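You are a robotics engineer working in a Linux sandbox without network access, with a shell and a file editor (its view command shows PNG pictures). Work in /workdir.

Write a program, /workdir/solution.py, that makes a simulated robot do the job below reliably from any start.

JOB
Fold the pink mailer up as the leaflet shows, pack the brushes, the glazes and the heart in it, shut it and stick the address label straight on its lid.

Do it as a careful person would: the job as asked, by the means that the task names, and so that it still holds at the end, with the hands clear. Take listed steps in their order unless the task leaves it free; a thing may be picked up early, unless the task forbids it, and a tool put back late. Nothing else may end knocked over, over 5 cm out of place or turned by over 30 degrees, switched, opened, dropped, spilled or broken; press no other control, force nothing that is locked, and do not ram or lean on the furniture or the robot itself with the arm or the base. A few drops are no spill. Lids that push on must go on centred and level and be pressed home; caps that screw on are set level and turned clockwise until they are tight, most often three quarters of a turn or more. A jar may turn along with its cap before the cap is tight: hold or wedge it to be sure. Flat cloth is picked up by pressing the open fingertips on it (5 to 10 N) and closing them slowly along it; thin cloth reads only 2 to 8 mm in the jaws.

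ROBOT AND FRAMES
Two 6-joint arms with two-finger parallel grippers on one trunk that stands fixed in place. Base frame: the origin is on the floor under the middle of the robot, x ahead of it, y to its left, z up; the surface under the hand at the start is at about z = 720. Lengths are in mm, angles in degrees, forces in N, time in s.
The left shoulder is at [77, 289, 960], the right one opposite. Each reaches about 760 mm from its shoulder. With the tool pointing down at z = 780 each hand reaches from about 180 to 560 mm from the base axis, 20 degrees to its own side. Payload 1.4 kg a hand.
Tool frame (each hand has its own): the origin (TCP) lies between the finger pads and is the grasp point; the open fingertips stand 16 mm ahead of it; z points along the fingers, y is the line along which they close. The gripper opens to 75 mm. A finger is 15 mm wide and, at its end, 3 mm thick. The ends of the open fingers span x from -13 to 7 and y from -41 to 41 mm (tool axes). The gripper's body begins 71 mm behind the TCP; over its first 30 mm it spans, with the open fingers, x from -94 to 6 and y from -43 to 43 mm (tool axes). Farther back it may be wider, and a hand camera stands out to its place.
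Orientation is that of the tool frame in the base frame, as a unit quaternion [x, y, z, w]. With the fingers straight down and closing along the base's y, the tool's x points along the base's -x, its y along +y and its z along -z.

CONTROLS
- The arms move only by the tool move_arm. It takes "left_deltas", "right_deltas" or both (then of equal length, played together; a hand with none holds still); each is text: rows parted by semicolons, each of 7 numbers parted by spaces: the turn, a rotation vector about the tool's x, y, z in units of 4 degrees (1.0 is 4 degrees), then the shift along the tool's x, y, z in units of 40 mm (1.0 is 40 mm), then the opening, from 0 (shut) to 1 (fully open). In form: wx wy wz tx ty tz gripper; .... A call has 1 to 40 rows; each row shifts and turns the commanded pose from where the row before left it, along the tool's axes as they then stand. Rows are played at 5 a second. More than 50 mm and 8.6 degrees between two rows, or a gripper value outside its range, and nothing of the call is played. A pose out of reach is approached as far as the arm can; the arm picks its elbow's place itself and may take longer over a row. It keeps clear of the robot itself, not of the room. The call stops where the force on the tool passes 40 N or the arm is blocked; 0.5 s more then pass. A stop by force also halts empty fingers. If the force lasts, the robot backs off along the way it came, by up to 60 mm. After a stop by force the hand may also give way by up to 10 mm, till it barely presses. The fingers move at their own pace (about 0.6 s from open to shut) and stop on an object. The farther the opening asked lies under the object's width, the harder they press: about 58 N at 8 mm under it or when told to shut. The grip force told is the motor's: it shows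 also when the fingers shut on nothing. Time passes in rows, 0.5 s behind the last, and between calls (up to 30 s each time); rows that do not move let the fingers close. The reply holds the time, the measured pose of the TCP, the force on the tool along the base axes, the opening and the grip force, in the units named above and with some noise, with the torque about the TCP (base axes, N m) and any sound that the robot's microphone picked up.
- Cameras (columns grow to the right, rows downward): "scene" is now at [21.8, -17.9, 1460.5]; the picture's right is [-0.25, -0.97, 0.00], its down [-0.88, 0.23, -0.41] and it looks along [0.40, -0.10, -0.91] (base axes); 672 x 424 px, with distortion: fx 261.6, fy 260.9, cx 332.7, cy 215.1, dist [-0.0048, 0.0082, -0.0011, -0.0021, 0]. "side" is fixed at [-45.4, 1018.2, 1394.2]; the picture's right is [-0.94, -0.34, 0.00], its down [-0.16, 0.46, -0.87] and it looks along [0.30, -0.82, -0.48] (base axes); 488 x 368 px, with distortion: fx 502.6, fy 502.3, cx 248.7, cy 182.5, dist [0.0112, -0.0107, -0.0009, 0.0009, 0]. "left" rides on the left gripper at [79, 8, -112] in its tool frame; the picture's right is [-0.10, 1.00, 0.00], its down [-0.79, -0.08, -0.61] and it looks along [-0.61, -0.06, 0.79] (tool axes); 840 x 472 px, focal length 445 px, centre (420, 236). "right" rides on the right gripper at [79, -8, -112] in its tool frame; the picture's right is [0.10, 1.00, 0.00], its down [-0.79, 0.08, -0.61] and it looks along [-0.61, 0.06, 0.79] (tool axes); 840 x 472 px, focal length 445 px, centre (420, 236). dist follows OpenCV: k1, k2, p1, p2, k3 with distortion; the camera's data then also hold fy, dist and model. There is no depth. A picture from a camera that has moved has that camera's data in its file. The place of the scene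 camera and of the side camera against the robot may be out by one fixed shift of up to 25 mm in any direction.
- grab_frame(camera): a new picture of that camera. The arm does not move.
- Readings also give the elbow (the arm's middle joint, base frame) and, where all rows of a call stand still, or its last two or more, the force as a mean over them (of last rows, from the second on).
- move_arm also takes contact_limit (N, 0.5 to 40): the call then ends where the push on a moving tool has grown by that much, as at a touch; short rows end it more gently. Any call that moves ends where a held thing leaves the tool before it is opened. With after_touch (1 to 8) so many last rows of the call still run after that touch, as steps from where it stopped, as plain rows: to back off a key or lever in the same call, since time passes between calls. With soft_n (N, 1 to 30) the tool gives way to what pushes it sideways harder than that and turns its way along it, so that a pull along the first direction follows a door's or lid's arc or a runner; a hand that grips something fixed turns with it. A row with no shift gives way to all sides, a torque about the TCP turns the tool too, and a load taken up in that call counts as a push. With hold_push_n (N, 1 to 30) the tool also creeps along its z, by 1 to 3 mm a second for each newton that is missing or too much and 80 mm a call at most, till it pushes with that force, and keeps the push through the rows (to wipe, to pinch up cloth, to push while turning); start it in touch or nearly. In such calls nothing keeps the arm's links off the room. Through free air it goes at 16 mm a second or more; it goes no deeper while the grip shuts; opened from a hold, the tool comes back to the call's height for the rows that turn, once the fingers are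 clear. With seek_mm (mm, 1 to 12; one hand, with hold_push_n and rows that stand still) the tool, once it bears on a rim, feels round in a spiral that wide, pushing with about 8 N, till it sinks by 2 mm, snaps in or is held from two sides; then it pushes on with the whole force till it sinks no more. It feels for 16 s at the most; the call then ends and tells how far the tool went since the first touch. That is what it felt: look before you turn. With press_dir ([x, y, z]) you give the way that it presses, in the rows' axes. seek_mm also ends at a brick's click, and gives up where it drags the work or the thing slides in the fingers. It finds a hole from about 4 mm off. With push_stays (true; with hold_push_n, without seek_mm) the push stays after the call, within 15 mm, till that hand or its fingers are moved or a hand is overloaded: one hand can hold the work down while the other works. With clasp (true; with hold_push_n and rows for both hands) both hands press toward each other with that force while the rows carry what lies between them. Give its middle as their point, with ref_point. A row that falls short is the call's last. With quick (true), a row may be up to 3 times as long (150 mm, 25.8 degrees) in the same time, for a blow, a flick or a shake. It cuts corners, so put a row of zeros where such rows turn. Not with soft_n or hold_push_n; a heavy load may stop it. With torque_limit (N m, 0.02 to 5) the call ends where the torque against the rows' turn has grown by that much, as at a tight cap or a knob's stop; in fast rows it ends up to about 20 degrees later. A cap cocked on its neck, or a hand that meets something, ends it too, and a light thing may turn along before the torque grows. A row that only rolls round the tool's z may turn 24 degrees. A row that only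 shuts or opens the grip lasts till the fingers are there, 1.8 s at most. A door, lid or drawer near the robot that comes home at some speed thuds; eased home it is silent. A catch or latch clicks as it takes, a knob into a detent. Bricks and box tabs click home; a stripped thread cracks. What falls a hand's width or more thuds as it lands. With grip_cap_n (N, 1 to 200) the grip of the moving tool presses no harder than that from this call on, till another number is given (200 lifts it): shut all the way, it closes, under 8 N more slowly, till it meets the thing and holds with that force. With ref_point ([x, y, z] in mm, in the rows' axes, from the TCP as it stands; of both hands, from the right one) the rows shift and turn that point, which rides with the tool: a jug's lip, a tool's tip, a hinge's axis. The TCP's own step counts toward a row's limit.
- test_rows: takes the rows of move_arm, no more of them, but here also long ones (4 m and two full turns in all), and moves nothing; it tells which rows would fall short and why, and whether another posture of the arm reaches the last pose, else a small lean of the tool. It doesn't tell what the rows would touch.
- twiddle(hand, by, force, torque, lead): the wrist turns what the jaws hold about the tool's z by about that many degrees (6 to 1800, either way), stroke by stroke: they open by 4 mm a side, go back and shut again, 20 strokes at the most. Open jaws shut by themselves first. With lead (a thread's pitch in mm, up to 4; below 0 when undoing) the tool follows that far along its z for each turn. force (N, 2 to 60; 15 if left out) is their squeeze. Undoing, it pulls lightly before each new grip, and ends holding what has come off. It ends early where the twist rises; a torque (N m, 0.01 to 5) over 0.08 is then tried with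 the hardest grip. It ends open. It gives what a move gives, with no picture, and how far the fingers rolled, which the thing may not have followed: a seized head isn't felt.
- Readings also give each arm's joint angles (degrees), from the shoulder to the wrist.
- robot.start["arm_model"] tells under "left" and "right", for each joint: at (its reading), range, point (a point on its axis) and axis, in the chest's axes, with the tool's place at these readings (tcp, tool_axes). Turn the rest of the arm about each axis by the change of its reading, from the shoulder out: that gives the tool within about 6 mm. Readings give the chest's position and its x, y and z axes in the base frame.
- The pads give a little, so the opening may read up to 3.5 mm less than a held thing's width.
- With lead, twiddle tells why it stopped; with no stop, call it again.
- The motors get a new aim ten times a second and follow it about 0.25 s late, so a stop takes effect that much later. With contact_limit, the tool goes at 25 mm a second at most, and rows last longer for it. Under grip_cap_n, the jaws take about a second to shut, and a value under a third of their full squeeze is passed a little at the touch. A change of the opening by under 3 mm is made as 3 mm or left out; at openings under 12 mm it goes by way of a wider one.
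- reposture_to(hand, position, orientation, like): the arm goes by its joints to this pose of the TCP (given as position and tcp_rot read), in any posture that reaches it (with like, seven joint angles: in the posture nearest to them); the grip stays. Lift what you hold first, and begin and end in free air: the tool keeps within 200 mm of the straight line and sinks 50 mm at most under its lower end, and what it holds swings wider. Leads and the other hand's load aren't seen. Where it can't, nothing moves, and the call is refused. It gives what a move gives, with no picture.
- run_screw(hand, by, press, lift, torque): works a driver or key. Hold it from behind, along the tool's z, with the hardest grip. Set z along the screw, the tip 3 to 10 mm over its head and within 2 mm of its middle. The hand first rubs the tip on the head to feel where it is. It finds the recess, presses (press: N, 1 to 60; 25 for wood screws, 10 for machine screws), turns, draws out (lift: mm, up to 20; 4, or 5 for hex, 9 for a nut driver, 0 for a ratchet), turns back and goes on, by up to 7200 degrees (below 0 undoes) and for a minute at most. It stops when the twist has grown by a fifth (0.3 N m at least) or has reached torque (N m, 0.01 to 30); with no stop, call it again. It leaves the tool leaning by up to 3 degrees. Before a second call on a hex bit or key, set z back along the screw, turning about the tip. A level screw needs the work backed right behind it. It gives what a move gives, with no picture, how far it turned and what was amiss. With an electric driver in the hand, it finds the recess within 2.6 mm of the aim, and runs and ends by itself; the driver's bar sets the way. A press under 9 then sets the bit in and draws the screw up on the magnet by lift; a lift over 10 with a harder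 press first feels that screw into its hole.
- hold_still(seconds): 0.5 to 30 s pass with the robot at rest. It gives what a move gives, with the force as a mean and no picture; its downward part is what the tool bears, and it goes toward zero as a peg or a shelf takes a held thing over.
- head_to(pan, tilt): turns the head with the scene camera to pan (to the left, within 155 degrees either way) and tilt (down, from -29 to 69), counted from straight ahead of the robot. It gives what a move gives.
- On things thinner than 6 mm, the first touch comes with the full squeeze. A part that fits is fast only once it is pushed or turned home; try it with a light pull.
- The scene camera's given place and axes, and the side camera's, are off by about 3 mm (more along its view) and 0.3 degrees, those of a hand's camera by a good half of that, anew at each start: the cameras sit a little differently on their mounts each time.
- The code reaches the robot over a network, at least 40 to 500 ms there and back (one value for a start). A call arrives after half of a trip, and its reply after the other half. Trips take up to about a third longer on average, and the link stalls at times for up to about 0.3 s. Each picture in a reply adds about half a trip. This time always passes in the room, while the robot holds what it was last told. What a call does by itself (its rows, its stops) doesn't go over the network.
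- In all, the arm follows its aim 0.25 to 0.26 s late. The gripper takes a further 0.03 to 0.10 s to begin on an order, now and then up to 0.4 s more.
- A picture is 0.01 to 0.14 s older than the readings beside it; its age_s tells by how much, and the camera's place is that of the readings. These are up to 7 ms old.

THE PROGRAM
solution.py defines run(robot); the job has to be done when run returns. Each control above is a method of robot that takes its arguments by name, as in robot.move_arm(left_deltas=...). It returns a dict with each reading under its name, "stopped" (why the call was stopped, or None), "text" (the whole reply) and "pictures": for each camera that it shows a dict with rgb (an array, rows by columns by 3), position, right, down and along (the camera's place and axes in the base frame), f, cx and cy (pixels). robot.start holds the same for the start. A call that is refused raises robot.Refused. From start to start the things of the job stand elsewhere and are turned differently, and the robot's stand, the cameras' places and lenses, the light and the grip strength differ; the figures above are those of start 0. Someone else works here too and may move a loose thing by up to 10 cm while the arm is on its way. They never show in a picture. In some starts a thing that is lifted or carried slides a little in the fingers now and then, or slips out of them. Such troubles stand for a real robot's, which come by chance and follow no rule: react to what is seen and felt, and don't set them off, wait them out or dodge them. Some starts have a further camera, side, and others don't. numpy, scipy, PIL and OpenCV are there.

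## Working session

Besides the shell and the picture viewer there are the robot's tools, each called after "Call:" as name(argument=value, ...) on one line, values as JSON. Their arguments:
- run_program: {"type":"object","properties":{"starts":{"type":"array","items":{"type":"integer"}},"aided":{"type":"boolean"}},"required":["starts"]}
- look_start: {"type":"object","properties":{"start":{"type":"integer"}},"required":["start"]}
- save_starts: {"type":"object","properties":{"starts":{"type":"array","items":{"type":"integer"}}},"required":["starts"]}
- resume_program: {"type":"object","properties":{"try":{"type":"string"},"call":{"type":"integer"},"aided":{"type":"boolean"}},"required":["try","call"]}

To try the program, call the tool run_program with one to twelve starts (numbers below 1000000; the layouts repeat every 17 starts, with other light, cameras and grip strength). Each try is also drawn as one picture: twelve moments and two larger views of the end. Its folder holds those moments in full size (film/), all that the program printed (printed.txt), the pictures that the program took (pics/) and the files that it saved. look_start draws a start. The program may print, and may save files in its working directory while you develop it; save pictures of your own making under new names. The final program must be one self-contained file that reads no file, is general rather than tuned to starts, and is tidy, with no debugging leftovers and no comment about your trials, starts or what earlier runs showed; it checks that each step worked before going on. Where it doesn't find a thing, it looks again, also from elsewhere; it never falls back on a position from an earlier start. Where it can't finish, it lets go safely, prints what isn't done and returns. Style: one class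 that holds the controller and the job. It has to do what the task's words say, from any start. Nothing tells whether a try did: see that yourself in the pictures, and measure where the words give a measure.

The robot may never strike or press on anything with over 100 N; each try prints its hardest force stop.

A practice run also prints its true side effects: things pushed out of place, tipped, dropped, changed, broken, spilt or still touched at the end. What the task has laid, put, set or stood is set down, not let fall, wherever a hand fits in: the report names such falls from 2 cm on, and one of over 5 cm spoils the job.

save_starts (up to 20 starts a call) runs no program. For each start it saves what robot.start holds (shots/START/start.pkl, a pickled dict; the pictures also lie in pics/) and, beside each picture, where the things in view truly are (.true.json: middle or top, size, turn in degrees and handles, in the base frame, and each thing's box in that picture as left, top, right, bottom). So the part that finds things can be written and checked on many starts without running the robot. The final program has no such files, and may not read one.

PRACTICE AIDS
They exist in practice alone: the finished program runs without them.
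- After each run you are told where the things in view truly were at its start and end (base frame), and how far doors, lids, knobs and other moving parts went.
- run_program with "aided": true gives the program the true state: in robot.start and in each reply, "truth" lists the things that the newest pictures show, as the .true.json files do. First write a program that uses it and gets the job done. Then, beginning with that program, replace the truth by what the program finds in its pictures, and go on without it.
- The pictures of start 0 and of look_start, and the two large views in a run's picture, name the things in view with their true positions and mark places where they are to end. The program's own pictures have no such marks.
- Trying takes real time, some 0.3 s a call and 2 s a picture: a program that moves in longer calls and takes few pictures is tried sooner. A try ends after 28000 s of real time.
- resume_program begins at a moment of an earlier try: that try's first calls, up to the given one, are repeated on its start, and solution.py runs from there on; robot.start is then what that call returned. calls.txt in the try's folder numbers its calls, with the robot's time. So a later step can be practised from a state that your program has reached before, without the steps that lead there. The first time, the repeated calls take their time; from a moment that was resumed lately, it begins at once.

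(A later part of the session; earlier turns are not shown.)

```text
truly, at the start (base frame, mm): pink mailer middle [311.0, 16.0, 721.0], turned -79.0 degrees; brushes middle [416.0, 433.0, 738.0], turned 9.0 degrees; pink mailer inside top [315.0, 17.0, 723.0], turned -79.0 degrees; glazes middle [431.0, 360.0, 739.0], turned 14.0 degrees; heart middle [465.0, 289.0, 738.0], turned 5.0 degrees; address label middle [333.0, -399.0, 795.0], turned -104.0 degrees; pink mailer right outer wall middle [335.0, -112.0, 721.0], turned to -0.0 degrees (shut 90.0, open 0.0); pink mailer right wall top middle [341.0, -146.0, 721.0], turned to -0.0 degrees (shut 90.0, open 0.0); pink mailer right front ear middle [245.0, -120.0, 721.0], turned to -0.0 degrees (shut 90.0, open 0.0); pink mailer right back ear middle [421.0, -87.0, 721.0], turned to 0.0 degrees (shut 90.0, open 0.0); pink mailer front wall middle [222.0, -1.0, 721.0], turned to 0.0 degrees (shut 90.0, open 0.0); pink mailer back wall middle [400.0, 32.0, 721.0], turned to -0.0 degrees (shut 90.0, open 0.0); pink mailer right inner wall middle [347.0, -180.0, 721.0], turned to 0.0 degrees (shut 90.0, open 0.0); goods board middle [431.0, 360.0, 725.0], turned 11.0 degrees; pink mailer left inner wall middle [274.0, 212.0, 721.0], turned to 0.0 degrees (shut 90.0, open 0.0); pink mailer left wall top middle [281.0, 178.0, 721.0], turned to -0.0 degrees (shut 90.0, open 0.0)
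truly, at the end (base frame, mm): pink mailer middle [412.0, -29.0, 721.0], turned -94.0 degrees; brushes middle [456.0, -29.0, 731.0], turned -94.0 degrees; pink mailer inside top [416.0, -29.0, 723.0], turned -94.0 degrees; glazes middle [428.0, -30.0, 732.0], turned -93.0 degrees; heart middle [390.0, -29.0, 731.0], turned -95.0 degrees; address label middle [413.0, -52.0, 784.0], turned -93.0 degrees; label feeder middle [377.0, -410.0, 757.0], turned -104.0 degrees; goods board middle [431.0, 360.0, 725.0], turned 11.0 degrees; pink mailer right wall top middle [407.0, -124.0, 784.0], turned to 91.0 degrees (shut 90.0, open 0.0); pink mailer right front ear middle [374.0, -121.0, 752.0], turned to 89.8 degrees (shut 90.0, open 0.0); pink mailer right outer wall middle [406.0, -127.0, 753.0], turned to 89.6 degrees (shut 90.0, open 0.0); pink mailer right inner wall middle [407.0, -120.0, 753.0], turned to 88.4 degrees (shut 90.0, open 0.0); pink mailer right lid wing middle [408.0, -116.0, 759.0], turned to 90.0 degrees (shut 90.0, open 0.0); pink mailer right back ear middle [439.0, -125.0, 751.0], turned to 90.0 degrees (shut 90.0, open 0.0)
truly, parts that move: pink mailer right outer wall turns from 90 (shut) to 0 (open) degrees: -0 at the start, -0.1 to 90.5 on the way, 89.6 at the end; pink mailer right wall top turns from 90 (shut) to 0 (open) degrees: -0 at the start, -0.4 to 91.5 on the way, 91 at the end; pink mailer right front ear turns from 90 (shut) to 0 (open) degrees: -0 at the start, -6.5 to 161 on the way, 89.8 at the end; pink mailer right back ear turns from 90 (shut) to 0 (open) degrees: 0 at the start, 0 to 172 on the way, 90 at the end; pink mailer front wall turns from 90 (shut) to 0 (open) degrees: 0 at the start, 0 to 139.1 on the way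, 89.2 at the end; pink mailer back wall turns from 90 (shut) to 0 (open) degrees: -0 at the start, -0.2 to 91.2 on the way, 91.2 at the end; pink mailer right inner wall turns from 90 (shut) to 0 (open) degrees: 0 at the start, 0 to 117.2 on the way, 88.4 at the end; pink mailer left inner wall turns from 90 (shut) to 0 (open) degrees: 0 at the start, 0 to 111.4 on the way, 89.7 at the end
Trying again: the right inner does not come off the table.
The mailer is folded, packed, shut and labelled.

start 114: the program ran to its end; ended at 1805 s after 693 calls; force stops 1, the hardest at 40 N; side effects: none; picture: runs/098_start114/film.png
truly, at the start (base frame, mm): pink mailer middle [342.0, -87.0, 721.0], turned -106.0 degrees; brushes middle [288.0, 249.0, 738.0], turned 88.0 degrees; pink mailer inside top [346.0, -88.0, 723.0], turned -106.0 degrees; glazes middle [363.0, 249.0, 739.0], turned 93.0 degrees; heart middle [439.0, 269.0, 738.0], turned 84.0 degrees; address label middle [373.0, -533.0, 795.0], turned -91.0 degrees; pink mailer right outer wall middle [306.0, -211.0, 721.0], turned to -0.0 degrees (shut 90.0, open 0.0); goods board middle [363.0, 249.0, 725.0], turned 90.0 degrees; pink mailer right back ear middle [394.0, -228.0, 721.0], turned to 0.0 degrees (shut 90.0, open 0.0); pink mailer right wall top middle [296.0, -245.0, 721.0], turned to 0.0 degrees (shut 90.0, open 0.0); pink mailer left inner wall middle [398.0, 105.0, 721.0], turned to 0.0 degrees (shut 90.0, open 0.0); pink mailer back wall middle [429.0, -112.0, 721.0], turned to -0.0 degrees (shut 90.0, open 0.0); pink mailer right inner wall middle [286.0, -278.0, 721.0], turned to 0.0 degrees (shut 90.0, open 0.0); pink mailer left wall top middle [389.0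, 72.0, 721.0], turned to -0.0 degrees (shut 90.0, open 0.0); pink mailer right front ear middle [223.0, -178.0, 721.0], turned to -0.0 degrees (shut 90.0, open 0.0); pink mailer left front ear middle [291.0, 55.0, 721.0], turned to -0.0 degrees (shut 90.0, open 0.0)
truly, at the end (base frame, mm): pink mailer middle [390.0, -68.0, 721.0], turned -91.0 degrees; brushes middle [433.0, -68.0, 731.0], turned 89.0 degrees; pink mailer inside top [394.0, -68.0, 723.0], turned -91.0 degrees; glazes middle [406.0, -67.0, 732.0], turned 89.0 degrees; heart middle [369.0, -72.0, 731.0], turned 89.0 degrees; address label middle [392.0, -91.0, 784.0], turned -90.0 degrees; label feeder middle [418.0, -534.0, 757.0], turned -91.0 degrees; goods board middle [363.0, 249.0, 725.0], turned 90.0 degrees; pink mailer right wall top middle [389.0, -163.0, 785.0], turned to 84.3 degrees (shut 90.0, open 0.0); pink mailer right front ear middle [356.0, -162.0, 752.0], turned to 90.0 degrees (shut 90.0, open 0.0); pink mailer right outer wall middle [389.0, -167.0, 753.0], turned to 89.6 degrees (shut 90.0, open 0.0); pink mailer right inner wall middle [389.0, -159.0, 754.0], turned to 95.0 degrees (shut 90.0, open 0.0); pink mailer right lid wing middle [390.0, -154.0, 759.0], turned to 92.2 degrees (shut 90.0, open 0.0); pink mailer right back ear middle [421.0, -163.0, 751.0], turned to 90.0 degrees (shut 90.0, open 0.0)
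truly, parts that move: pink mailer right outer wall turns from 90 (shut) to 0 (open) degrees: -0 at the start, -0 to 90.5 on the way, 89.6 at the end; pink mailer right back ear turns from 90 (shut) to 0 (open) degrees: 0 at the start, 0 to 172 on the way, 90 at the end; pink mailer right wall top turns from 90 (shut) to 0 (open) degrees: 0 at the start, -0.3 to 95.7 on the way, 84.3 at the end; pink mailer left inner wall turns from 90 (shut) to 0 (open) degrees: 0 at the start, 0 to 110.2 on the way, 89.6 at the end; pink mailer back wall turns from 90 (shut) to 0 (open) degrees: -0 at the start, -0 to 91.2 on the way, 91.2 at the end; pink mailer right inner wall turns from 90 (shut) to 0 (open) degrees: 0 at the start, 0 to 106.5 on the way, 95 at the end; pink mailer left wall top turns from 90 (shut) to 0 (open) degrees: -0 at the start, -4.9 to 90.1 on the way, 89.8 at the end; pink mailer right front ear turns from 90 (shut) to 0 (open) degrees: -0 at the start, -3.1 to 161.9 on the way, 90 at the end
The mailer is folded, packed, shut and labelled.

start 115: the program ran to its end; ended at 2161 s after 746 calls; force stops 0; side effects: none; picture: runs/098_start115/film.png
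truly, at the start (base frame, mm): pink mailer middle [331.0, -160.0, 721.0], turned -80.0 degrees; brushes middle [413.0, 155.0, 738.0], turned -143.0 degrees; pink mailer inside top [335.0, -160.0, 723.0], turned -80.0 degrees; glazes middle [366.0, 213.0, 739.0], turned -138.0 degrees; heart middle [303.0, 260.0, 738.0], turned -147.0 degrees; address label middle [354.0, -551.0, 795.0], turned -90.0 degrees; pink mailer left inner wall middle [296.0, 36.0, 721.0], turned to 0.0 degrees (shut 90.0, open 0.0); pink mailer left wall top middle [302.0, 2.0, 721.0], turned to -0.0 degrees (shut 90.0, open 0.0); pink mailer left outer wall middle [308.0, -32.0, 721.0], turned to -0.0 degrees (shut 90.0, open 0.0); goods board middle [366.0, 213.0, 725.0], turned -141.0 degrees; pink mailer left back ear middle [397.0, -25.0, 721.0], turned to 0.0 degrees (shut 90.0, open 0.0); pink mailer left front ear middle [222.0, -57.0, 721.0], turned to -0.0 degrees (shut 90.0, open 0.0); pink mailer front wall middle [242.0, -176.0, 721.0], turned to 0.0 degrees (shut 90.0, open 0.0); pink mailer left lid wing middle [489.0, -20.0, 721.0], turned to 0.0 degrees (shut 90.0, open 0.0); pink mailer back wall middle [420.0, -144.0, 721.0], turned to -0.0 degrees (shut 90.0, open 0.0); pink mailer right front ear middle [264.0, -295.0, 721.0], turned to -0.0 degrees (shut 90.0, open 0.0)
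truly, at the end (base frame, mm): pink mailer middle [391.0, -57.0, 721.0], turned -86.0 degrees; brushes middle [434.0, -52.0, 731.0], turned 94.0 degrees; pink mailer inside top [395.0, -56.0, 723.0], turned -86.0 degrees; glazes middle [407.0, -54.0, 732.0], turned 94.0 degrees; heart middle [369.0, -59.0, 731.0], turned 96.0 degrees; address label middle [396.0, -79.0, 784.0], turned -86.0 degrees; label feeder middle [399.0, -551.0, 757.0], turned -90.0 degrees; goods board middle [366.0, 213.0, 725.0], turned -141.0 degrees; pink mailer right wall top middle [398.0, -152.0, 784.0], turned to 92.5 degrees (shut 90.0, open 0.0); pink mailer right front ear middle [365.0, -154.0, 752.0], turned to 89.5 degrees (shut 90.0, open 0.0); pink mailer right outer wall middle [398.0, -155.0, 753.0], turned to 89.6 degrees (shut 90.0, open 0.0); pink mailer right inner wall middle [397.0, -148.0, 753.0], turned to 86.8 degrees (shut 90.0, open 0.0); pink mailer right lid wing middle [398.0, -143.0, 759.0], turned to 90.4 degrees (shut 90.0, open 0.0); pink mailer right back ear middle [430.0, -149.0, 751.0], turned to 89.6 degrees (shut 90.0, open 0.0); order tray middle [680.0, 680.0, 915.0], turned -90.0 degrees
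truly, parts that move: pink mailer left inner wall turns from 90 (shut) to 0 (open) degrees: 0 at the start, 0 to 111.2 on the way, 89.2 at the end; pink mailer left wall top turns from 90 (shut) to 0 (open) degrees: -0 at the start, -4.8 to 90.6 on the way, 90.1 at the end; pink mailer left outer wall turns from 90 (shut) to 0 (open) degrees: -0 at the start, -0.1 to 91.2 on the way, 89.6 at the end; pink mailer left back ear turns from 90 (shut) to 0 (open) degrees: 0 at the start, 0 to 172 on the way, 89.5 at the end; pink mailer left front ear turns from 90 (shut) to 0 (open) degrees: -0 at the start, -5.6 to 161.3 on the way, 89.5 at the end; pink mailer front wall turns from 90 (shut) to 0 (open) degrees: 0 at the start, 0 to 138.5 on the way, 89.2 at the end; pink mailer left lid wing turns from 90 (shut) to 0 (open) degrees: 0 at the start, 0 to 157.3 on the way, 90.5 at the end; pink mailer back wall turns from 90 (shut) to 0 (open) degrees: -0 at the start, -0 to 91.2 on the way, 91.2 at the end
Trying again: the left arm was stopped on its way.
Trying again: the left arm was stopped on its way.
The mailer is folded, packed, shut and labelled.

start 116: the program ran to its end; ended at 1825 s after 738 calls; force stops 0; side effects: none; picture: runs/098_start116/film.png
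truly, at the start (base frame, mm): pink mailer middle [369.0, -155.0, 721.0], turned -112.0 degrees; brushes middle [449.0, 214.0, 738.0], turned -159.0 degrees; pink mailer inside top [372.0, -157.0, 723.0], turned -112.0 degrees; glazes middle [420.0, 283.0, 739.0], turned -154.0 degrees; heart middle [373.0, 345.0, 738.0], turned -163.0 degrees; address label middle [439.0, -459.0, 795.0], turned -124.0 degrees; pink mailer front wall middle [285.0, -122.0, 721.0], turned to 0.0 degrees (shut 90.0, open 0.0); pink mailer left front ear middle [330.0, -10.0, 721.0], turned to -0.0 degrees (shut 90.0, open 0.0); pink mailer right front ear middle [241.0, -235.0, 721.0], turned to -0.0 degrees (shut 90.0, open 0.0); pink mailer left outer wall middle [417.0, -34.0, 721.0], turned to -0.0 degrees (shut 90.0, open 0.0); pink mailer right outer wall middle [321.0, -276.0, 721.0], turned to -0.0 degrees (shut 90.0, open 0.0); pink mailer back wall middle [453.0, -189.0, 721.0], turned to -0.0 degrees (shut 90.0, open 0.0); pink mailer left wall top middle [429.0, -2.0, 721.0], turned to -0.0 degrees (shut 90.0, open 0.0); pink mailer right wall top middle [308.0, -308.0, 721.0], turned to -0.0 degrees (shut 90.0, open 0.0); pink mailer left back ear middle [496.0, -76.0, 721.0], turned to 0.0 degrees (shut 90.0, open 0.0); pink mailer right back ear middle [407.0, -301.0, 721.0], turned to 0.0 degrees (shut 90.0, open 0.0)
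truly, at the end (base frame, mm): pink mailer middle [427.0, -40.0, 721.0], turned -92.0 degrees; brushes middle [470.0, -40.0, 731.0], turned 88.0 degrees; pink mailer inside top [431.0, -40.0, 723.0], turned -92.0 degrees; glazes middle [443.0, -41.0, 732.0], turned 88.0 degrees; heart middle [404.0, -40.0, 731.0], turned -93.0 degrees; address label middle [430.0, -63.0, 784.0], turned -92.0 degrees; label feeder middle [476.0, -485.0, 757.0], turned -125.0 degrees; goods board middle [420.0, 283.0, 725.0], turned -157.0 degrees; pink mailer right wall top middle [423.0, -135.0, 784.0], turned to 92.1 degrees (shut 90.0, open 0.0); pink mailer right front ear middle [390.0, -133.0, 752.0], turned to 89.9 degrees (shut 90.0, open 0.0); pink mailer right outer wall middle [422.0, -138.0, 753.0], turned to 89.6 degrees (shut 90.0, open 0.0); pink mailer right inner wall middle [423.0, -131.0, 753.0], turned to 87.3 degrees (shut 90.0, open 0.0); pink mailer right lid wing middle [424.0, -126.0, 759.0], turned to 93.1 degrees (shut 90.0, open 0.0); pink mailer right back ear middle [455.0, -136.0, 751.0], turned to 90.0 degrees (shut 90.0, open 0.0)
truly, parts that move: pink mailer front wall turns from 90 (shut) to 0 (open) degrees: 0 at the start, 0 to 138.2 on the way, 89.2 at the end; pink mailer left front ear turns from 90 (shut) to 0 (open) degrees: -0 at the start, -5 to 159.4 on the way, 89.5 at the end; pink mailer right front ear turns from 90 (shut) to 0 (open) degrees: -0 at the start, -5 to 159.2 on the way, 89.9 at the end; pink mailer left outer wall turns from 90 (shut) to 0 (open) degrees: -0 at the start, -0.1 to 91.7 on the way, 89.6 at the end; pink mailer right outer wall turns from 90 (shut) to 0 (open) degrees: -0 at the start, -0 to 90.5 on the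 way, 89.6 at the end; pink mailer back wall turns from 90 (shut) to 0 (open) degrees: -0 at the start, -0 to 91.2 on the way, 91.2 at the end; pink mailer left wall top turns from 90 (shut) to 0 (open) degrees: -0 at the start, -4.8 to 90.8 on the way, 90.5 at the end; pink mailer right wall top turns from 90 (shut) to 0 (open) degrees: -0 at the start, -0.3 to 98.5 on the way, 92.1 at the end
The mailer is folded, packed, shut and labelled.

start 117: the program ran to its end; ended at 1781 s after 731 calls; force stops 0; side effects: none; picture: runs/098_start117/film.png
truly, at the start (base frame, mm): pink mailer middle [378.0, 41.0, 721.0], turned -65.0 degrees; brushes middle [618.0, 430.0, 738.0], turned -110.0 degrees; pink mailer inside top [382.0, 43.0, 723.0], turned -65.0 degrees; glazes middle [547.0, 453.0, 739.0], turned -105.0 degrees; heart middle [469.0, 458.0, 738.0], turned -114.0 degrees; address label middle [410.0, -370.0, 795.0], turned -60.0 degrees; label feeder middle [449.0, -347.0, 757.0], turned -60.0 degrees; pink mailer right inner wall middle [461.0, -140.0, 721.0], turned to 0.0 degrees (shut 90.0, open 0.0); pink mailer right front ear middle [347.0, -106.0, 721.0], turned to -0.0 degrees (shut 90.0, open 0.0); pink mailer right wall top middle [447.0, -109.0, 721.0], turned to -0.0 degrees (shut 90.0, open 0.0); goods board middle [547.0, 453.0, 725.0], turned -108.0 degrees; pink mailer right outer wall middle [432.0, -77.0, 721.0], turned to -0.0 degrees (shut 90.0, open 0.0); pink mailer left inner wall middle [295.0, 222.0, 721.0], turned to 0.0 degrees (shut 90.0, open 0.0)
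truly, at the end (base frame, mm): pink mailer middle [406.0, -41.0, 721.0], turned -87.0 degrees; brushes middle [449.0, -33.0, 731.0], turned 93.0 degrees; pink mailer inside top [410.0, -41.0, 723.0], turned -87.0 degrees; glazes middle [422.0, -40.0, 732.0], turned 94.0 degrees; heart middle [385.0, -44.0, 731.0], turned -87.0 degrees; address label middle [411.0, -67.0, 784.0], turned -86.0 degrees; label feeder middle [449.0, -347.0, 757.0], turned -60.0 degrees; goods board middle [547.0, 453.0, 725.0], turned -108.0 degrees; pink mailer right wall top middle [412.0, -136.0, 785.0], turned to 88.7 degrees (shut 90.0, open 0.0); pink mailer right front ear middle [379.0, -138.0, 752.0], turned to 89.7 degrees (shut 90.0, open 0.0); pink mailer right outer wall middle [412.0, -139.0, 753.0], turned to 89.6 degrees (shut 90.0, open 0.0); pink mailer right inner wall middle [412.0, -132.0, 754.0], turned to 90.7 degrees (shut 90.0, open 0.0); pink mailer right lid wing middle [412.0, -127.0, 759.0], turned to 92.0 degrees (shut 90.0, open 0.0); pink mailer right back ear middle [444.0, -134.0, 751.0], turned to 89.8 degrees (shut 90.0, open 0.0)
truly, parts that move: pink mailer right inner wall turns from 90 (shut) to 0 (open) degrees: 0 at the start, 0 to 133.2 on the way, 90.7 at the end; pink mailer right front ear turns from 90 (shut) to 0 (open) degrees: -0 at the start, -3.6 to 162.3 on the way, 89.7 at the end; pink mailer right wall top turns from 90 (shut) to 0 (open) degrees: -0 at the start, -0.4 to 89.4 on the way, 88.7 at the end; pink mailer right outer wall turns from 90 (shut) to 0 (open) degrees: -0 at the start, -0.1 to 90.5 on the way, 89.6 at the end; pink mailer left inner wall turns from 90 (shut) to 0 (open) degrees: 0 at the start, 0 to 110.9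 on the way, 89 at the end; pink mailer left wall top turns from 90 (shut) to 0 (open) degrees: -0 at the start, -4.5 to 90.8 on the way, 90.4 at the end; pink mailer left back ear turns from 90 (shut) to 0 (open) degrees: 0 at the start, 0 to 172 on the way, 89.5 at the end; pink mailer left outer wall turns from 90 (shut) to 0 (open) degrees: -0 at the start, -0.5 to 91.9 on the way, 89.6 at the end
The mailer is folded, packed, shut and labelled.

start 118: the program ran to its end; ended at 1879 s after 757 calls; force stops 0; side effects: none; picture: runs/098_start118/film.png
truly, at the start (base frame, mm): pink mailer middle [450.0, -142.0, 721.0], turned -107.0 degrees; brushes middle [433.0, 203.0, 738.0], turned 123.0 degrees; pink mailer inside top [454.0, -143.0, 723.0], turned -107.0 degrees; glazes middle [494.0, 247.0, 739.0], turned 128.0 degrees; heart middle [544.0, 307.0, 738.0], turned 119.0 degrees; address label middle [414.0, -475.0, 795.0], turned -96.0 degrees; pink mailer right front ear middle [329.0, -231.0, 721.0], turned to -0.0 degrees (shut 90.0, open 0.0); pink mailer front wall middle [364.0, -115.0, 721.0], turned to 0.0 degrees (shut 90.0, open 0.0); pink mailer right outer wall middle [412.0, -266.0, 721.0], turned to -0.0 degrees (shut 90.0, open 0.0); pink mailer right wall top middle [401.0, -299.0, 721.0], turned to -0.0 degrees (shut 90.0, open 0.0); pink mailer right inner wall middle [391.0, -332.0, 721.0], turned to 0.0 degrees (shut 90.0, open 0.0); pink mailer left front ear middle [401.0, 0.0, 721.0], turned to -0.0 degrees (shut 90.0, open 0.0); pink mailer right back ear middle [499.0, -284.0, 721.0], turned to 0.0 degrees (shut 90.0, open 0.0); pink mailer back wall middle [537.0, -169.0, 721.0], turned to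 -0.0 degrees (shut 90.0, open 0.0); pink mailer left outer wall middle [489.0, -18.0, 721.0], turned to -0.0 degrees (shut 90.0, open 0.0); pink mailer left wall top middle [499.0, 15.0, 721.0], turned to -0.0 degrees (shut 90.0, open 0.0)
truly, at the end (base frame, mm): pink mailer middle [433.0, -18.0, 721.0], turned -91.0 degrees; brushes middle [476.0, -16.0, 731.0], turned 89.0 degrees; pink mailer inside top [437.0, -18.0, 723.0], turned -91.0 degrees; glazes middle [449.0, -18.0, 732.0], turned 89.0 degrees; heart middle [411.0, -16.0, 731.0], turned 88.0 degrees; address label middle [434.0, -42.0, 784.0], turned -91.0 degrees; label feeder middle [458.0, -480.0, 757.0], turned -96.0 degrees; goods board middle [494.0, 247.0, 725.0], turned 125.0 degrees; pink mailer right wall top middle [431.0, -113.0, 785.0], turned to 89.9 degrees (shut 90.0, open 0.0); pink mailer right front ear middle [398.0, -112.0, 752.0], turned to 89.5 degrees (shut 90.0, open 0.0); pink mailer right outer wall middle [431.0, -116.0, 753.0], turned to 89.6 degrees (shut 90.0, open 0.0)
truly, parts that move: pink mailer right front ear turns from 90 (shut) to 0 (open) degrees: -0 at the start, -4.9 to 160.1 on the way, 89.5 at the end; pink mailer front wall turns from 90 (shut) to 0 (open) degrees: 0 at the start, 0 to 138.1 on the way, 89.2 at the end; pink mailer right outer wall turns from 90 (shut) to 0 (open) degrees: -0 at the start, -0.1 to 90.5 on the way, 89.6 at the end; pink mailer right wall top turns from 90 (shut) to 0 (open) degrees: -0 at the start, -0.3 to 98 on the way, 89.9 at the end; pink mailer right inner wall turns from 90 (shut) to 0 (open) degrees: 0 at the start, 0 to 105.5 on the way, 89.5 at the end; pink mailer left front ear turns from 90 (shut) to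 0 (open) degrees: -0 at the start, -4.9 to 159.2 on the way, 89.5 at the end; pink mailer right back ear turns from 90 (shut) to 0 (open) degrees: 0 at the start, 0 to 172 on the way, 89.5 at the end; pink mailer back wall turns from 90 (shut) to 0 (open) degrees: -0 at the start, -0.1 to 91.2 on the way, 91.2 at the end
Trying again: the left arm was stopped on its way.
The mailer is folded, packed, shut and labelled.

start 119: the program ran to its end; ended at 1990 s after 780 calls; force stops 1, the hardest at 40 N; side effects: none; picture: runs/098_start119/film.png
truly, at the start (base frame, mm): pink mailer middle [275.0, -116.0, 721.0], turned -119.0 degrees; brushes middle [275.0, 272.0, 738.0], turned 68.0 degrees; pink mailer inside top [278.0, -118.0, 723.0], turned -119.0 degrees; glazes middle [346.0, 246.0, 739.0], turned 73.0 degrees; heart middle [424.0, 240.0, 738.0], turned 64.0 degrees; address label middle [350.0, -489.0, 795.0], turned -108.0 degrees; pink mailer back wall middle [354.0, -160.0, 721.0], turned to -0.0 degrees (shut 90.0, open 0.0); pink mailer left inner wall middle [370.0, 59.0, 721.0], turned to 0.0 degrees (shut 90.0, open 0.0); pink mailer left wall top middle [354.0, 29.0, 721.0], turned to -0.0 degrees (shut 90.0, open 0.0); pink mailer left front ear middle [255.0, 33.0, 721.0], turned to -0.0 degrees (shut 90.0, open 0.0); pink mailer lid middle [432.0, -202.0, 721.0], turned to 0.0 degrees (shut 90.0, open 0.0); pink mailer left back ear middle [411.0, -52.0, 721.0], turned to 0.0 degrees (shut 90.0, open 0.0); pink mailer left outer wall middle [337.0, -2.0, 721.0], turned to -0.0 degrees (shut 90.0, open 0.0); pink mailer left lid wing middle [486.0, -106.0, 721.0], turned to 0.0 degrees (shut 90.0, open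 0.0); goods board middle [346.0, 246.0, 725.0], turned 70.0 degrees; pink mailer right back ear middle [295.0, -265.0, 721.0], turned to 0.0 degrees (shut 90.0, open 0.0)
truly, at the end (base frame, mm): pink mailer middle [389.0, -47.0, 721.0], turned -89.0 degrees; brushes middle [432.0, -44.0, 731.0], turned -89.0 degrees; pink mailer inside top [393.0, -47.0, 723.0], turned -89.0 degrees; glazes middle [405.0, -47.0, 732.0], turned -89.0 degrees; heart middle [368.0, -53.0, 731.0], turned 91.0 degrees; address label middle [394.0, -74.0, 784.0], turned -89.0 degrees; label feeder middle [393.0, -503.0, 757.0], turned -108.0 degrees; goods board middle [345.0, 248.0, 725.0], turned 70.0 degrees; pink mailer right wall top middle [391.0, -142.0, 784.0], turned to 90.4 degrees (shut 90.0, open 0.0); pink mailer right front ear middle [358.0, -143.0, 752.0], turned to 89.9 degrees (shut 90.0, open 0.0); pink mailer right outer wall middle [391.0, -145.0, 753.0], turned to 89.6 degrees (shut 90.0, open 0.0); pink mailer right inner wall middle [391.0, -138.0, 753.0], turned to 88.9 degrees (shut 90.0, open 0.0); pink mailer right lid wing middle [391.0, -133.0, 759.0], turned to 92.1 degrees (shut 90.0, open 0.0); pink mailer right back ear middle [423.0, -141.0, 751.0], turned to 90.0 degrees (shut 90.0, open 0.0); order tray middle [630.0, 730.0, 915.0], turned -90.0 degrees
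truly, parts that move: pink mailer back wall turns from 90 (shut) to 0 (open) degrees: -0 at the start, -0.1 to 91.2 on the way, 91.1 at the end; pink mailer left inner wall turns from 90 (shut) to 0 (open) degrees: 0 at the start, 0 to 110.9 on the way, 89.7 at the end; pink mailer left wall top turns from 90 (shut) to 0 (open) degrees: -0 at the start, -0.3 to 97.9 on the way, 89.6 at the end; pink mailer left front ear turns from 90 (shut) to 0 (open) degrees: -0 at the start, -6.7 to 161.7 on the way, 89.5 at the end; pink mailer lid turns from 90 (shut) to 0 (open) degrees: 0 at the start, -57.6 to 91.2 on the way, 91.2 at the end; pink mailer left back ear turns from 90 (shut) to 0 (open) degrees: 0 at the start, 0 to 172 on the way, 89.5 at the end; pink mailer left outer wall turns from 90 (shut) to 0 (open) degrees: -0 at the start, -0.1 to 90.4 on the way, 89.6 at the end; pink mailer left lid wing turns from 90 (shut) to 0 (open) degrees: 0 at the start, 0 to 156.8 on the way, 93.2 at the end
Trying again: an arm was stopped: stopped in row 1 (left hand): the force on the tool passed its limit at 40 N (the readings are from after the stop); the commanded pose is now the measured one.
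Trying again: the right inner does not come off the table.
The mailer is folded, packed, shut and labelled.

start 120: the program ran to its end; ended at 2042 s after 774 calls; force stops 0; side effects: none; picture: runs/098_start120/film.png
truly, at the start (base frame, mm): pink mailer middle [447.0, -172.0, 721.0], turned -75.0 degrees; brushes middle [489.0, 202.0, 738.0], turned 85.0 degrees; pink mailer inside top [451.0, -171.0, 723.0], turned -75.0 degrees; glazes middle [564.0, 199.0, 739.0], turned 90.0 degrees; heart middle [641.0, 215.0, 738.0], turned 81.0 degrees; address label middle [478.0, -503.0, 795.0], turned -128.0 degrees; pink mailer front wall middle [360.0, -195.0, 721.0], turned to 0.0 degrees (shut 90.0, open 0.0); pink mailer right front ear middle [393.0, -312.0, 721.0], turned to -0.0 degrees (shut 90.0, open 0.0); pink mailer left front ear middle [330.0, -78.0, 721.0], turned to -0.0 degrees (shut 90.0, open 0.0); pink mailer right outer wall middle [481.0, -297.0, 721.0], turned to -0.0 degrees (shut 90.0, open 0.0); pink mailer left outer wall middle [414.0, -46.0, 721.0], turned to -0.0 degrees (shut 90.0, open 0.0); pink mailer right wall top middle [490.0, -331.0, 721.0], turned to -0.0 degrees (shut 90.0, open 0.0); pink mailer left wall top middle [405.0, -13.0, 721.0], turned to -0.0 degrees (shut 90.0, open 0.0); pink mailer back wall middle [535.0, -148.0, 721.0], turned to -0.0 degrees (shut 90.0, open 0.0); pink mailer right inner wall middle [499.0, -364.0, 721.0], turned to 0.0 degrees (shut 90.0, open 0.0); pink mailer left inner wall middle [396.0, 20.0, 721.0], turned to 0.0 degrees (shut 90.0, open 0.0)
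truly, at the end (base frame, mm): pink mailer middle [410.0, -16.0, 721.0], turned -89.0 degrees; brushes middle [453.0, -15.0, 731.0], turned 91.0 degrees; pink mailer inside top [414.0, -16.0, 723.0], turned -89.0 degrees; glazes middle [426.0, -12.0, 732.0], turned 91.0 degrees; heart middle [388.0, -16.0, 731.0], turned 90.0 degrees; address label middle [414.0, -40.0, 784.0], turned -89.0 degrees; label feeder middle [514.0, -530.0, 757.0], turned -128.0 degrees; pink mailer right wall top middle [411.0, -111.0, 784.0], turned to 93.0 degrees (shut 90.0, open 0.0); pink mailer right front ear middle [378.0, -111.0, 752.0], turned to 89.9 degrees (shut 90.0, open 0.0); pink mailer right outer wall middle [411.0, -114.0, 753.0], turned to 89.6 degrees (shut 90.0, open 0.0); pink mailer right inner wall middle [411.0, -107.0, 753.0], turned to 86.3 degrees (shut 90.0, open 0.0); pink mailer right lid wing middle [412.0, -102.0, 759.0], turned to 91.5 degrees (shut 90.0, open 0.0)
truly, parts that move: pink mailer front wall turns from 90 (shut) to 0 (open) degrees: 0 at the start, 0 to 138.3 on the way, 89.2 at the end; pink mailer right front ear turns from 90 (shut) to 0 (open) degrees: -0 at the start, -5.2 to 161.2 on the way, 89.9 at the end; pink mailer left front ear turns from 90 (shut) to 0 (open) degrees: -0 at the start, -5.2 to 156.9 on the way, 89.5 at the end; pink mailer right outer wall turns from 90 (shut) to 0 (open) degrees: -0 at the start, -0.1 to 90.5 on the way, 89.6 at the end; pink mailer left outer wall turns from 90 (shut) to 0 (open) degrees: -0 at the start, -0.1 to 91.9 on the way, 89.6 at the end; pink mailer right wall top turns from 90 (shut) to 0 (open) degrees: -0 at the start, -0.3 to 93.2 on the way, 93 at the end; pink mailer left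 wall top turns from 90 (shut) to 0 (open) degrees: -0 at the start, -4.4 to 89.9 on the way, 89.6 at the end; pink mailer back wall turns from 90 (shut) to 0 (open) degrees: -0 at the start, -0.2 to 91.2 on the way, 91.2 at the end
The mailer is folded, packed, shut and labelled.

start 121: the program ran to its end; ended at 1925 s after 719 calls; force stops 0; side effects: none; picture: runs/098_start121/film.png
truly, at the start (base frame, mm): pink mailer middle [322.0, -22.0, 721.0], turned -79.0 degrees; brushes middle [518.0, 296.0, 738.0], turned -175.0 degrees; pink mailer inside top [326.0, -21.0, 723.0], turned -79.0 degrees; glazes middle [509.0, 371.0, 739.0], turned -170.0 degrees; heart middle [480.0, 444.0, 738.0], turned -179.0 degrees; address label middle [347.0, -413.0, 795.0], turned -90.0 degrees; pink mailer front wall middle [234.0, -38.0, 721.0], turned to 0.0 degrees (shut 90.0, open 0.0); pink mailer left front ear middle [213.0, 81.0, 721.0], turned to -0.0 degrees (shut 90.0, open 0.0); pink mailer left outer wall middle [299.0, 106.0, 721.0], turned to -0.0 degrees (shut 90.0, open 0.0); pink mailer right front ear middle [257.0, -157.0, 721.0], turned to -0.0 degrees (shut 90.0, open 0.0); pink mailer back wall middle [412.0, -5.0, 721.0], turned to -0.0 degrees (shut 90.0, open 0.0); pink mailer left wall top middle [292.0, 140.0, 721.0], turned to -0.0 degrees (shut 90.0, open 0.0); pink mailer right outer wall middle [346.0, -150.0, 721.0], turned to -0.0 degrees (shut 90.0, open 0.0); pink mailer left back ear middle [388.0, 114.0, 721.0], turned to 0.0 degrees (shut 90.0, open 0.0); pink mailer left inner wall middle [286.0, 174.0, 721.0], turned to 0.0 degrees (shut 90.0, open 0.0); pink mailer right wall top middle [353.0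, -184.0, 721.0], turned to -0.0 degrees (shut 90.0, open 0.0)
truly, at the end (base frame, mm): pink mailer middle [455.0, 47.0, 721.0], turned -83.0 degrees; brushes middle [497.0, 54.0, 731.0], turned 98.0 degrees; pink mailer inside top [459.0, 48.0, 723.0], turned -83.0 degrees; glazes middle [470.0, 49.0, 732.0], turned 97.0 degrees; heart middle [433.0, 43.0, 731.0], turned 97.0 degrees; address label middle [464.0, 25.0, 784.0], turned -82.0 degrees; label feeder middle [392.0, -413.0, 757.0], turned -90.0 degrees; goods board middle [509.0, 371.0, 725.0], turned -173.0 degrees; pink mailer left wall top middle [443.0, 142.0, 785.0], turned to 89.1 degrees (shut 90.0, open 0.0); pink mailer left front ear middle [410.0, 137.0, 752.0], turned to 89.5 degrees (shut 90.0, open 0.0); pink mailer left outer wall middle [442.0, 145.0, 753.0], turned to 89.6 degrees (shut 90.0, open 0.0); pink mailer left inner wall middle [443.0, 138.0, 754.0], turned to 90.2 degrees (shut 90.0, open 0.0); pink mailer left lid wing middle [444.0, 132.0, 759.0], turned to 93.1 degrees (shut 90.0, open 0.0); pink mailer left back ear middle [475.0, 146.0, 751.0], turned to 89.5 degrees (shut 90.0, open 0.0)
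truly, parts that move: pink mailer front wall turns from 90 (shut) to 0 (open) degrees: 0 at the start, 0 to 138.4 on the way, 89.2 at the end; pink mailer left front ear turns from 90 (shut) to 0 (open) degrees: -0 at the start, -5.4 to 160.4 on the way, 89.5 at the end; pink mailer left outer wall turns from 90 (shut) to 0 (open) degrees: -0 at the start, -0 to 92.2 on the way, 89.6 at the end; pink mailer right front ear turns from 90 (shut) to 0 (open) degrees: -0 at the start, -5.4 to 160.6 on the way, 89.9 at the end; pink mailer back wall turns from 90 (shut) to 0 (open) degrees: -0 at the start, -0.1 to 91.2 on the way, 91.2 at the end; pink mailer left wall top turns from 90 (shut) to 0 (open) degrees: -0 at the start, -4.2 to 89.7 on the way, 89.1 at the end; pink mailer right outer wall turns from 90 (shut) to 0 (open) degrees: -0 at the start, -0.1 to 90.5 on the way, 89.6 at the end; pink mailer left back ear turns from 90 (shut) to 0 (open) degrees: 0 at the start, 0 to 172 on the way, 89.5 at the end
The mailer is folded, packed, shut and labelled.
```

```bash
cd /workdir; python3 - <<'E'
from PIL import Image, ImageDraw
import glob,numpy as np
W=Image.new('RGB',(4*330,3*280))
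for i,s in enumerate(range(110,122)):
    f=sorted(glob.glob(f'runs/098_start{s}/film/*'))
    im=Image.open(f'runs/098_start{s}/film.png').crop((0,600,638,1000))
    last=[x for x in f if 'scene' in x] or f
    im=Image.open(last[-1]).convert('RGB'); 
    if i==0: print(f,im.size)
    w,h=im.size; im=im.crop((int(w*.33),int(h*.30),int(w*.72),int(h*.82))).resize((330,280),Image.LANCZOS)
    ImageDraw.Draw(im).text((4,4),str(s),fill=(255,255,0)); W.paste(im,((i%4)*330,(i//4)*280))
W.save('/tmp/m.png')
D={110:(403,-24,-92,403,-48,-91),111:(418,-36,-90,421,-61,-90),112:(445,-46,-90,447,-68,-89),113:(412,-29,-94,413,-52,-93),114:(390,-68,-91,392,-91,-90),115:(391,-57,-86,396,-79,-86),116:(427,-40,-92,430,-63,-92),117:(406,-41,-87,411,-67,-86),118:(433,-18,-91,434,-42,-91),119:(389,-47,-89,394,-74,-89),120:(410,-16,-89,414,-40,-89),121:(455,47,-83,464,25,-82)}
for s,(x,y,a,X,Y,A) in D.items():
    c,n=np.cos(np.radians(a)),np.sin(np.radians(a)); d=np.array([X-x,Y-y]); print(s,np.round([c*d[0]+n*d[1]-22,-n*d[0]+c*d[1]-2],1),A-a,end='; ')
E
```

```text
['runs/098_start110/film/00_0s.png', 'runs/098_start110/film/01_54s.png', 'runs/098_start110/film/02_142s.png', 'runs/098_start110/film/03_234s.png', 'runs/098_start110/film/04_359s.png', 'runs/098_start110/film/05_650s.png', 'runs/098_start110/film/06_811s.png', 'runs/098_start110/film/07_1005s.png', 'runs/098_start110/film/08_1159s.png', 'runs/098_start110/film/09_1283s.png', 'runs/098_start110/film/10_1737s.png', 'runs/098_start110/film/11_1843s.png'] (640, 400)
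110 [ 2.  -1.2] 1; 111 [3. 1.] 0; 112 [ 0. -0.] 1; 113 [0.9 0.6] 1; 114 [1.  0.4] 1; 115 [0.3 1.5] 0; 116 [0.9 1.8] 0; 117 [4.2 1.6] 1; 118 [ 2.  -0.6] 0; 119 [5.1 2.5] 0; 120 [2.1 1.6] 0; 121 [0.9 4.3] 1; 
```

View /tmp/m.png

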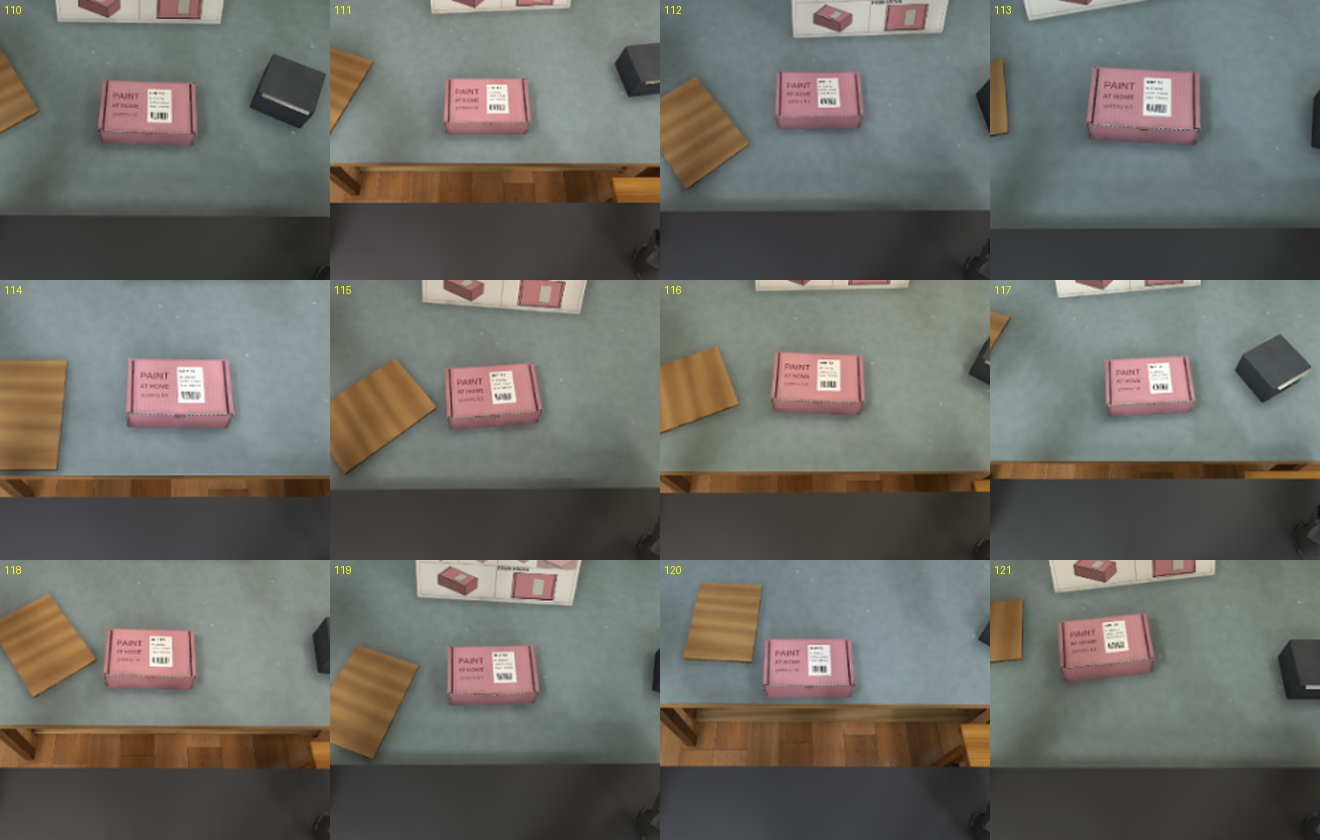

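```bash
cd /workdir
for s in 111 115 118; do grep -n -i "left the tool\|thud" runs/098_start$s/calls.txt | head -3; done; head -3 runs/098_start115/calls.txt
```

```text
1 2.8 s move_arm
2 4.6 s head_to
3 5.2 s grab_frame
```

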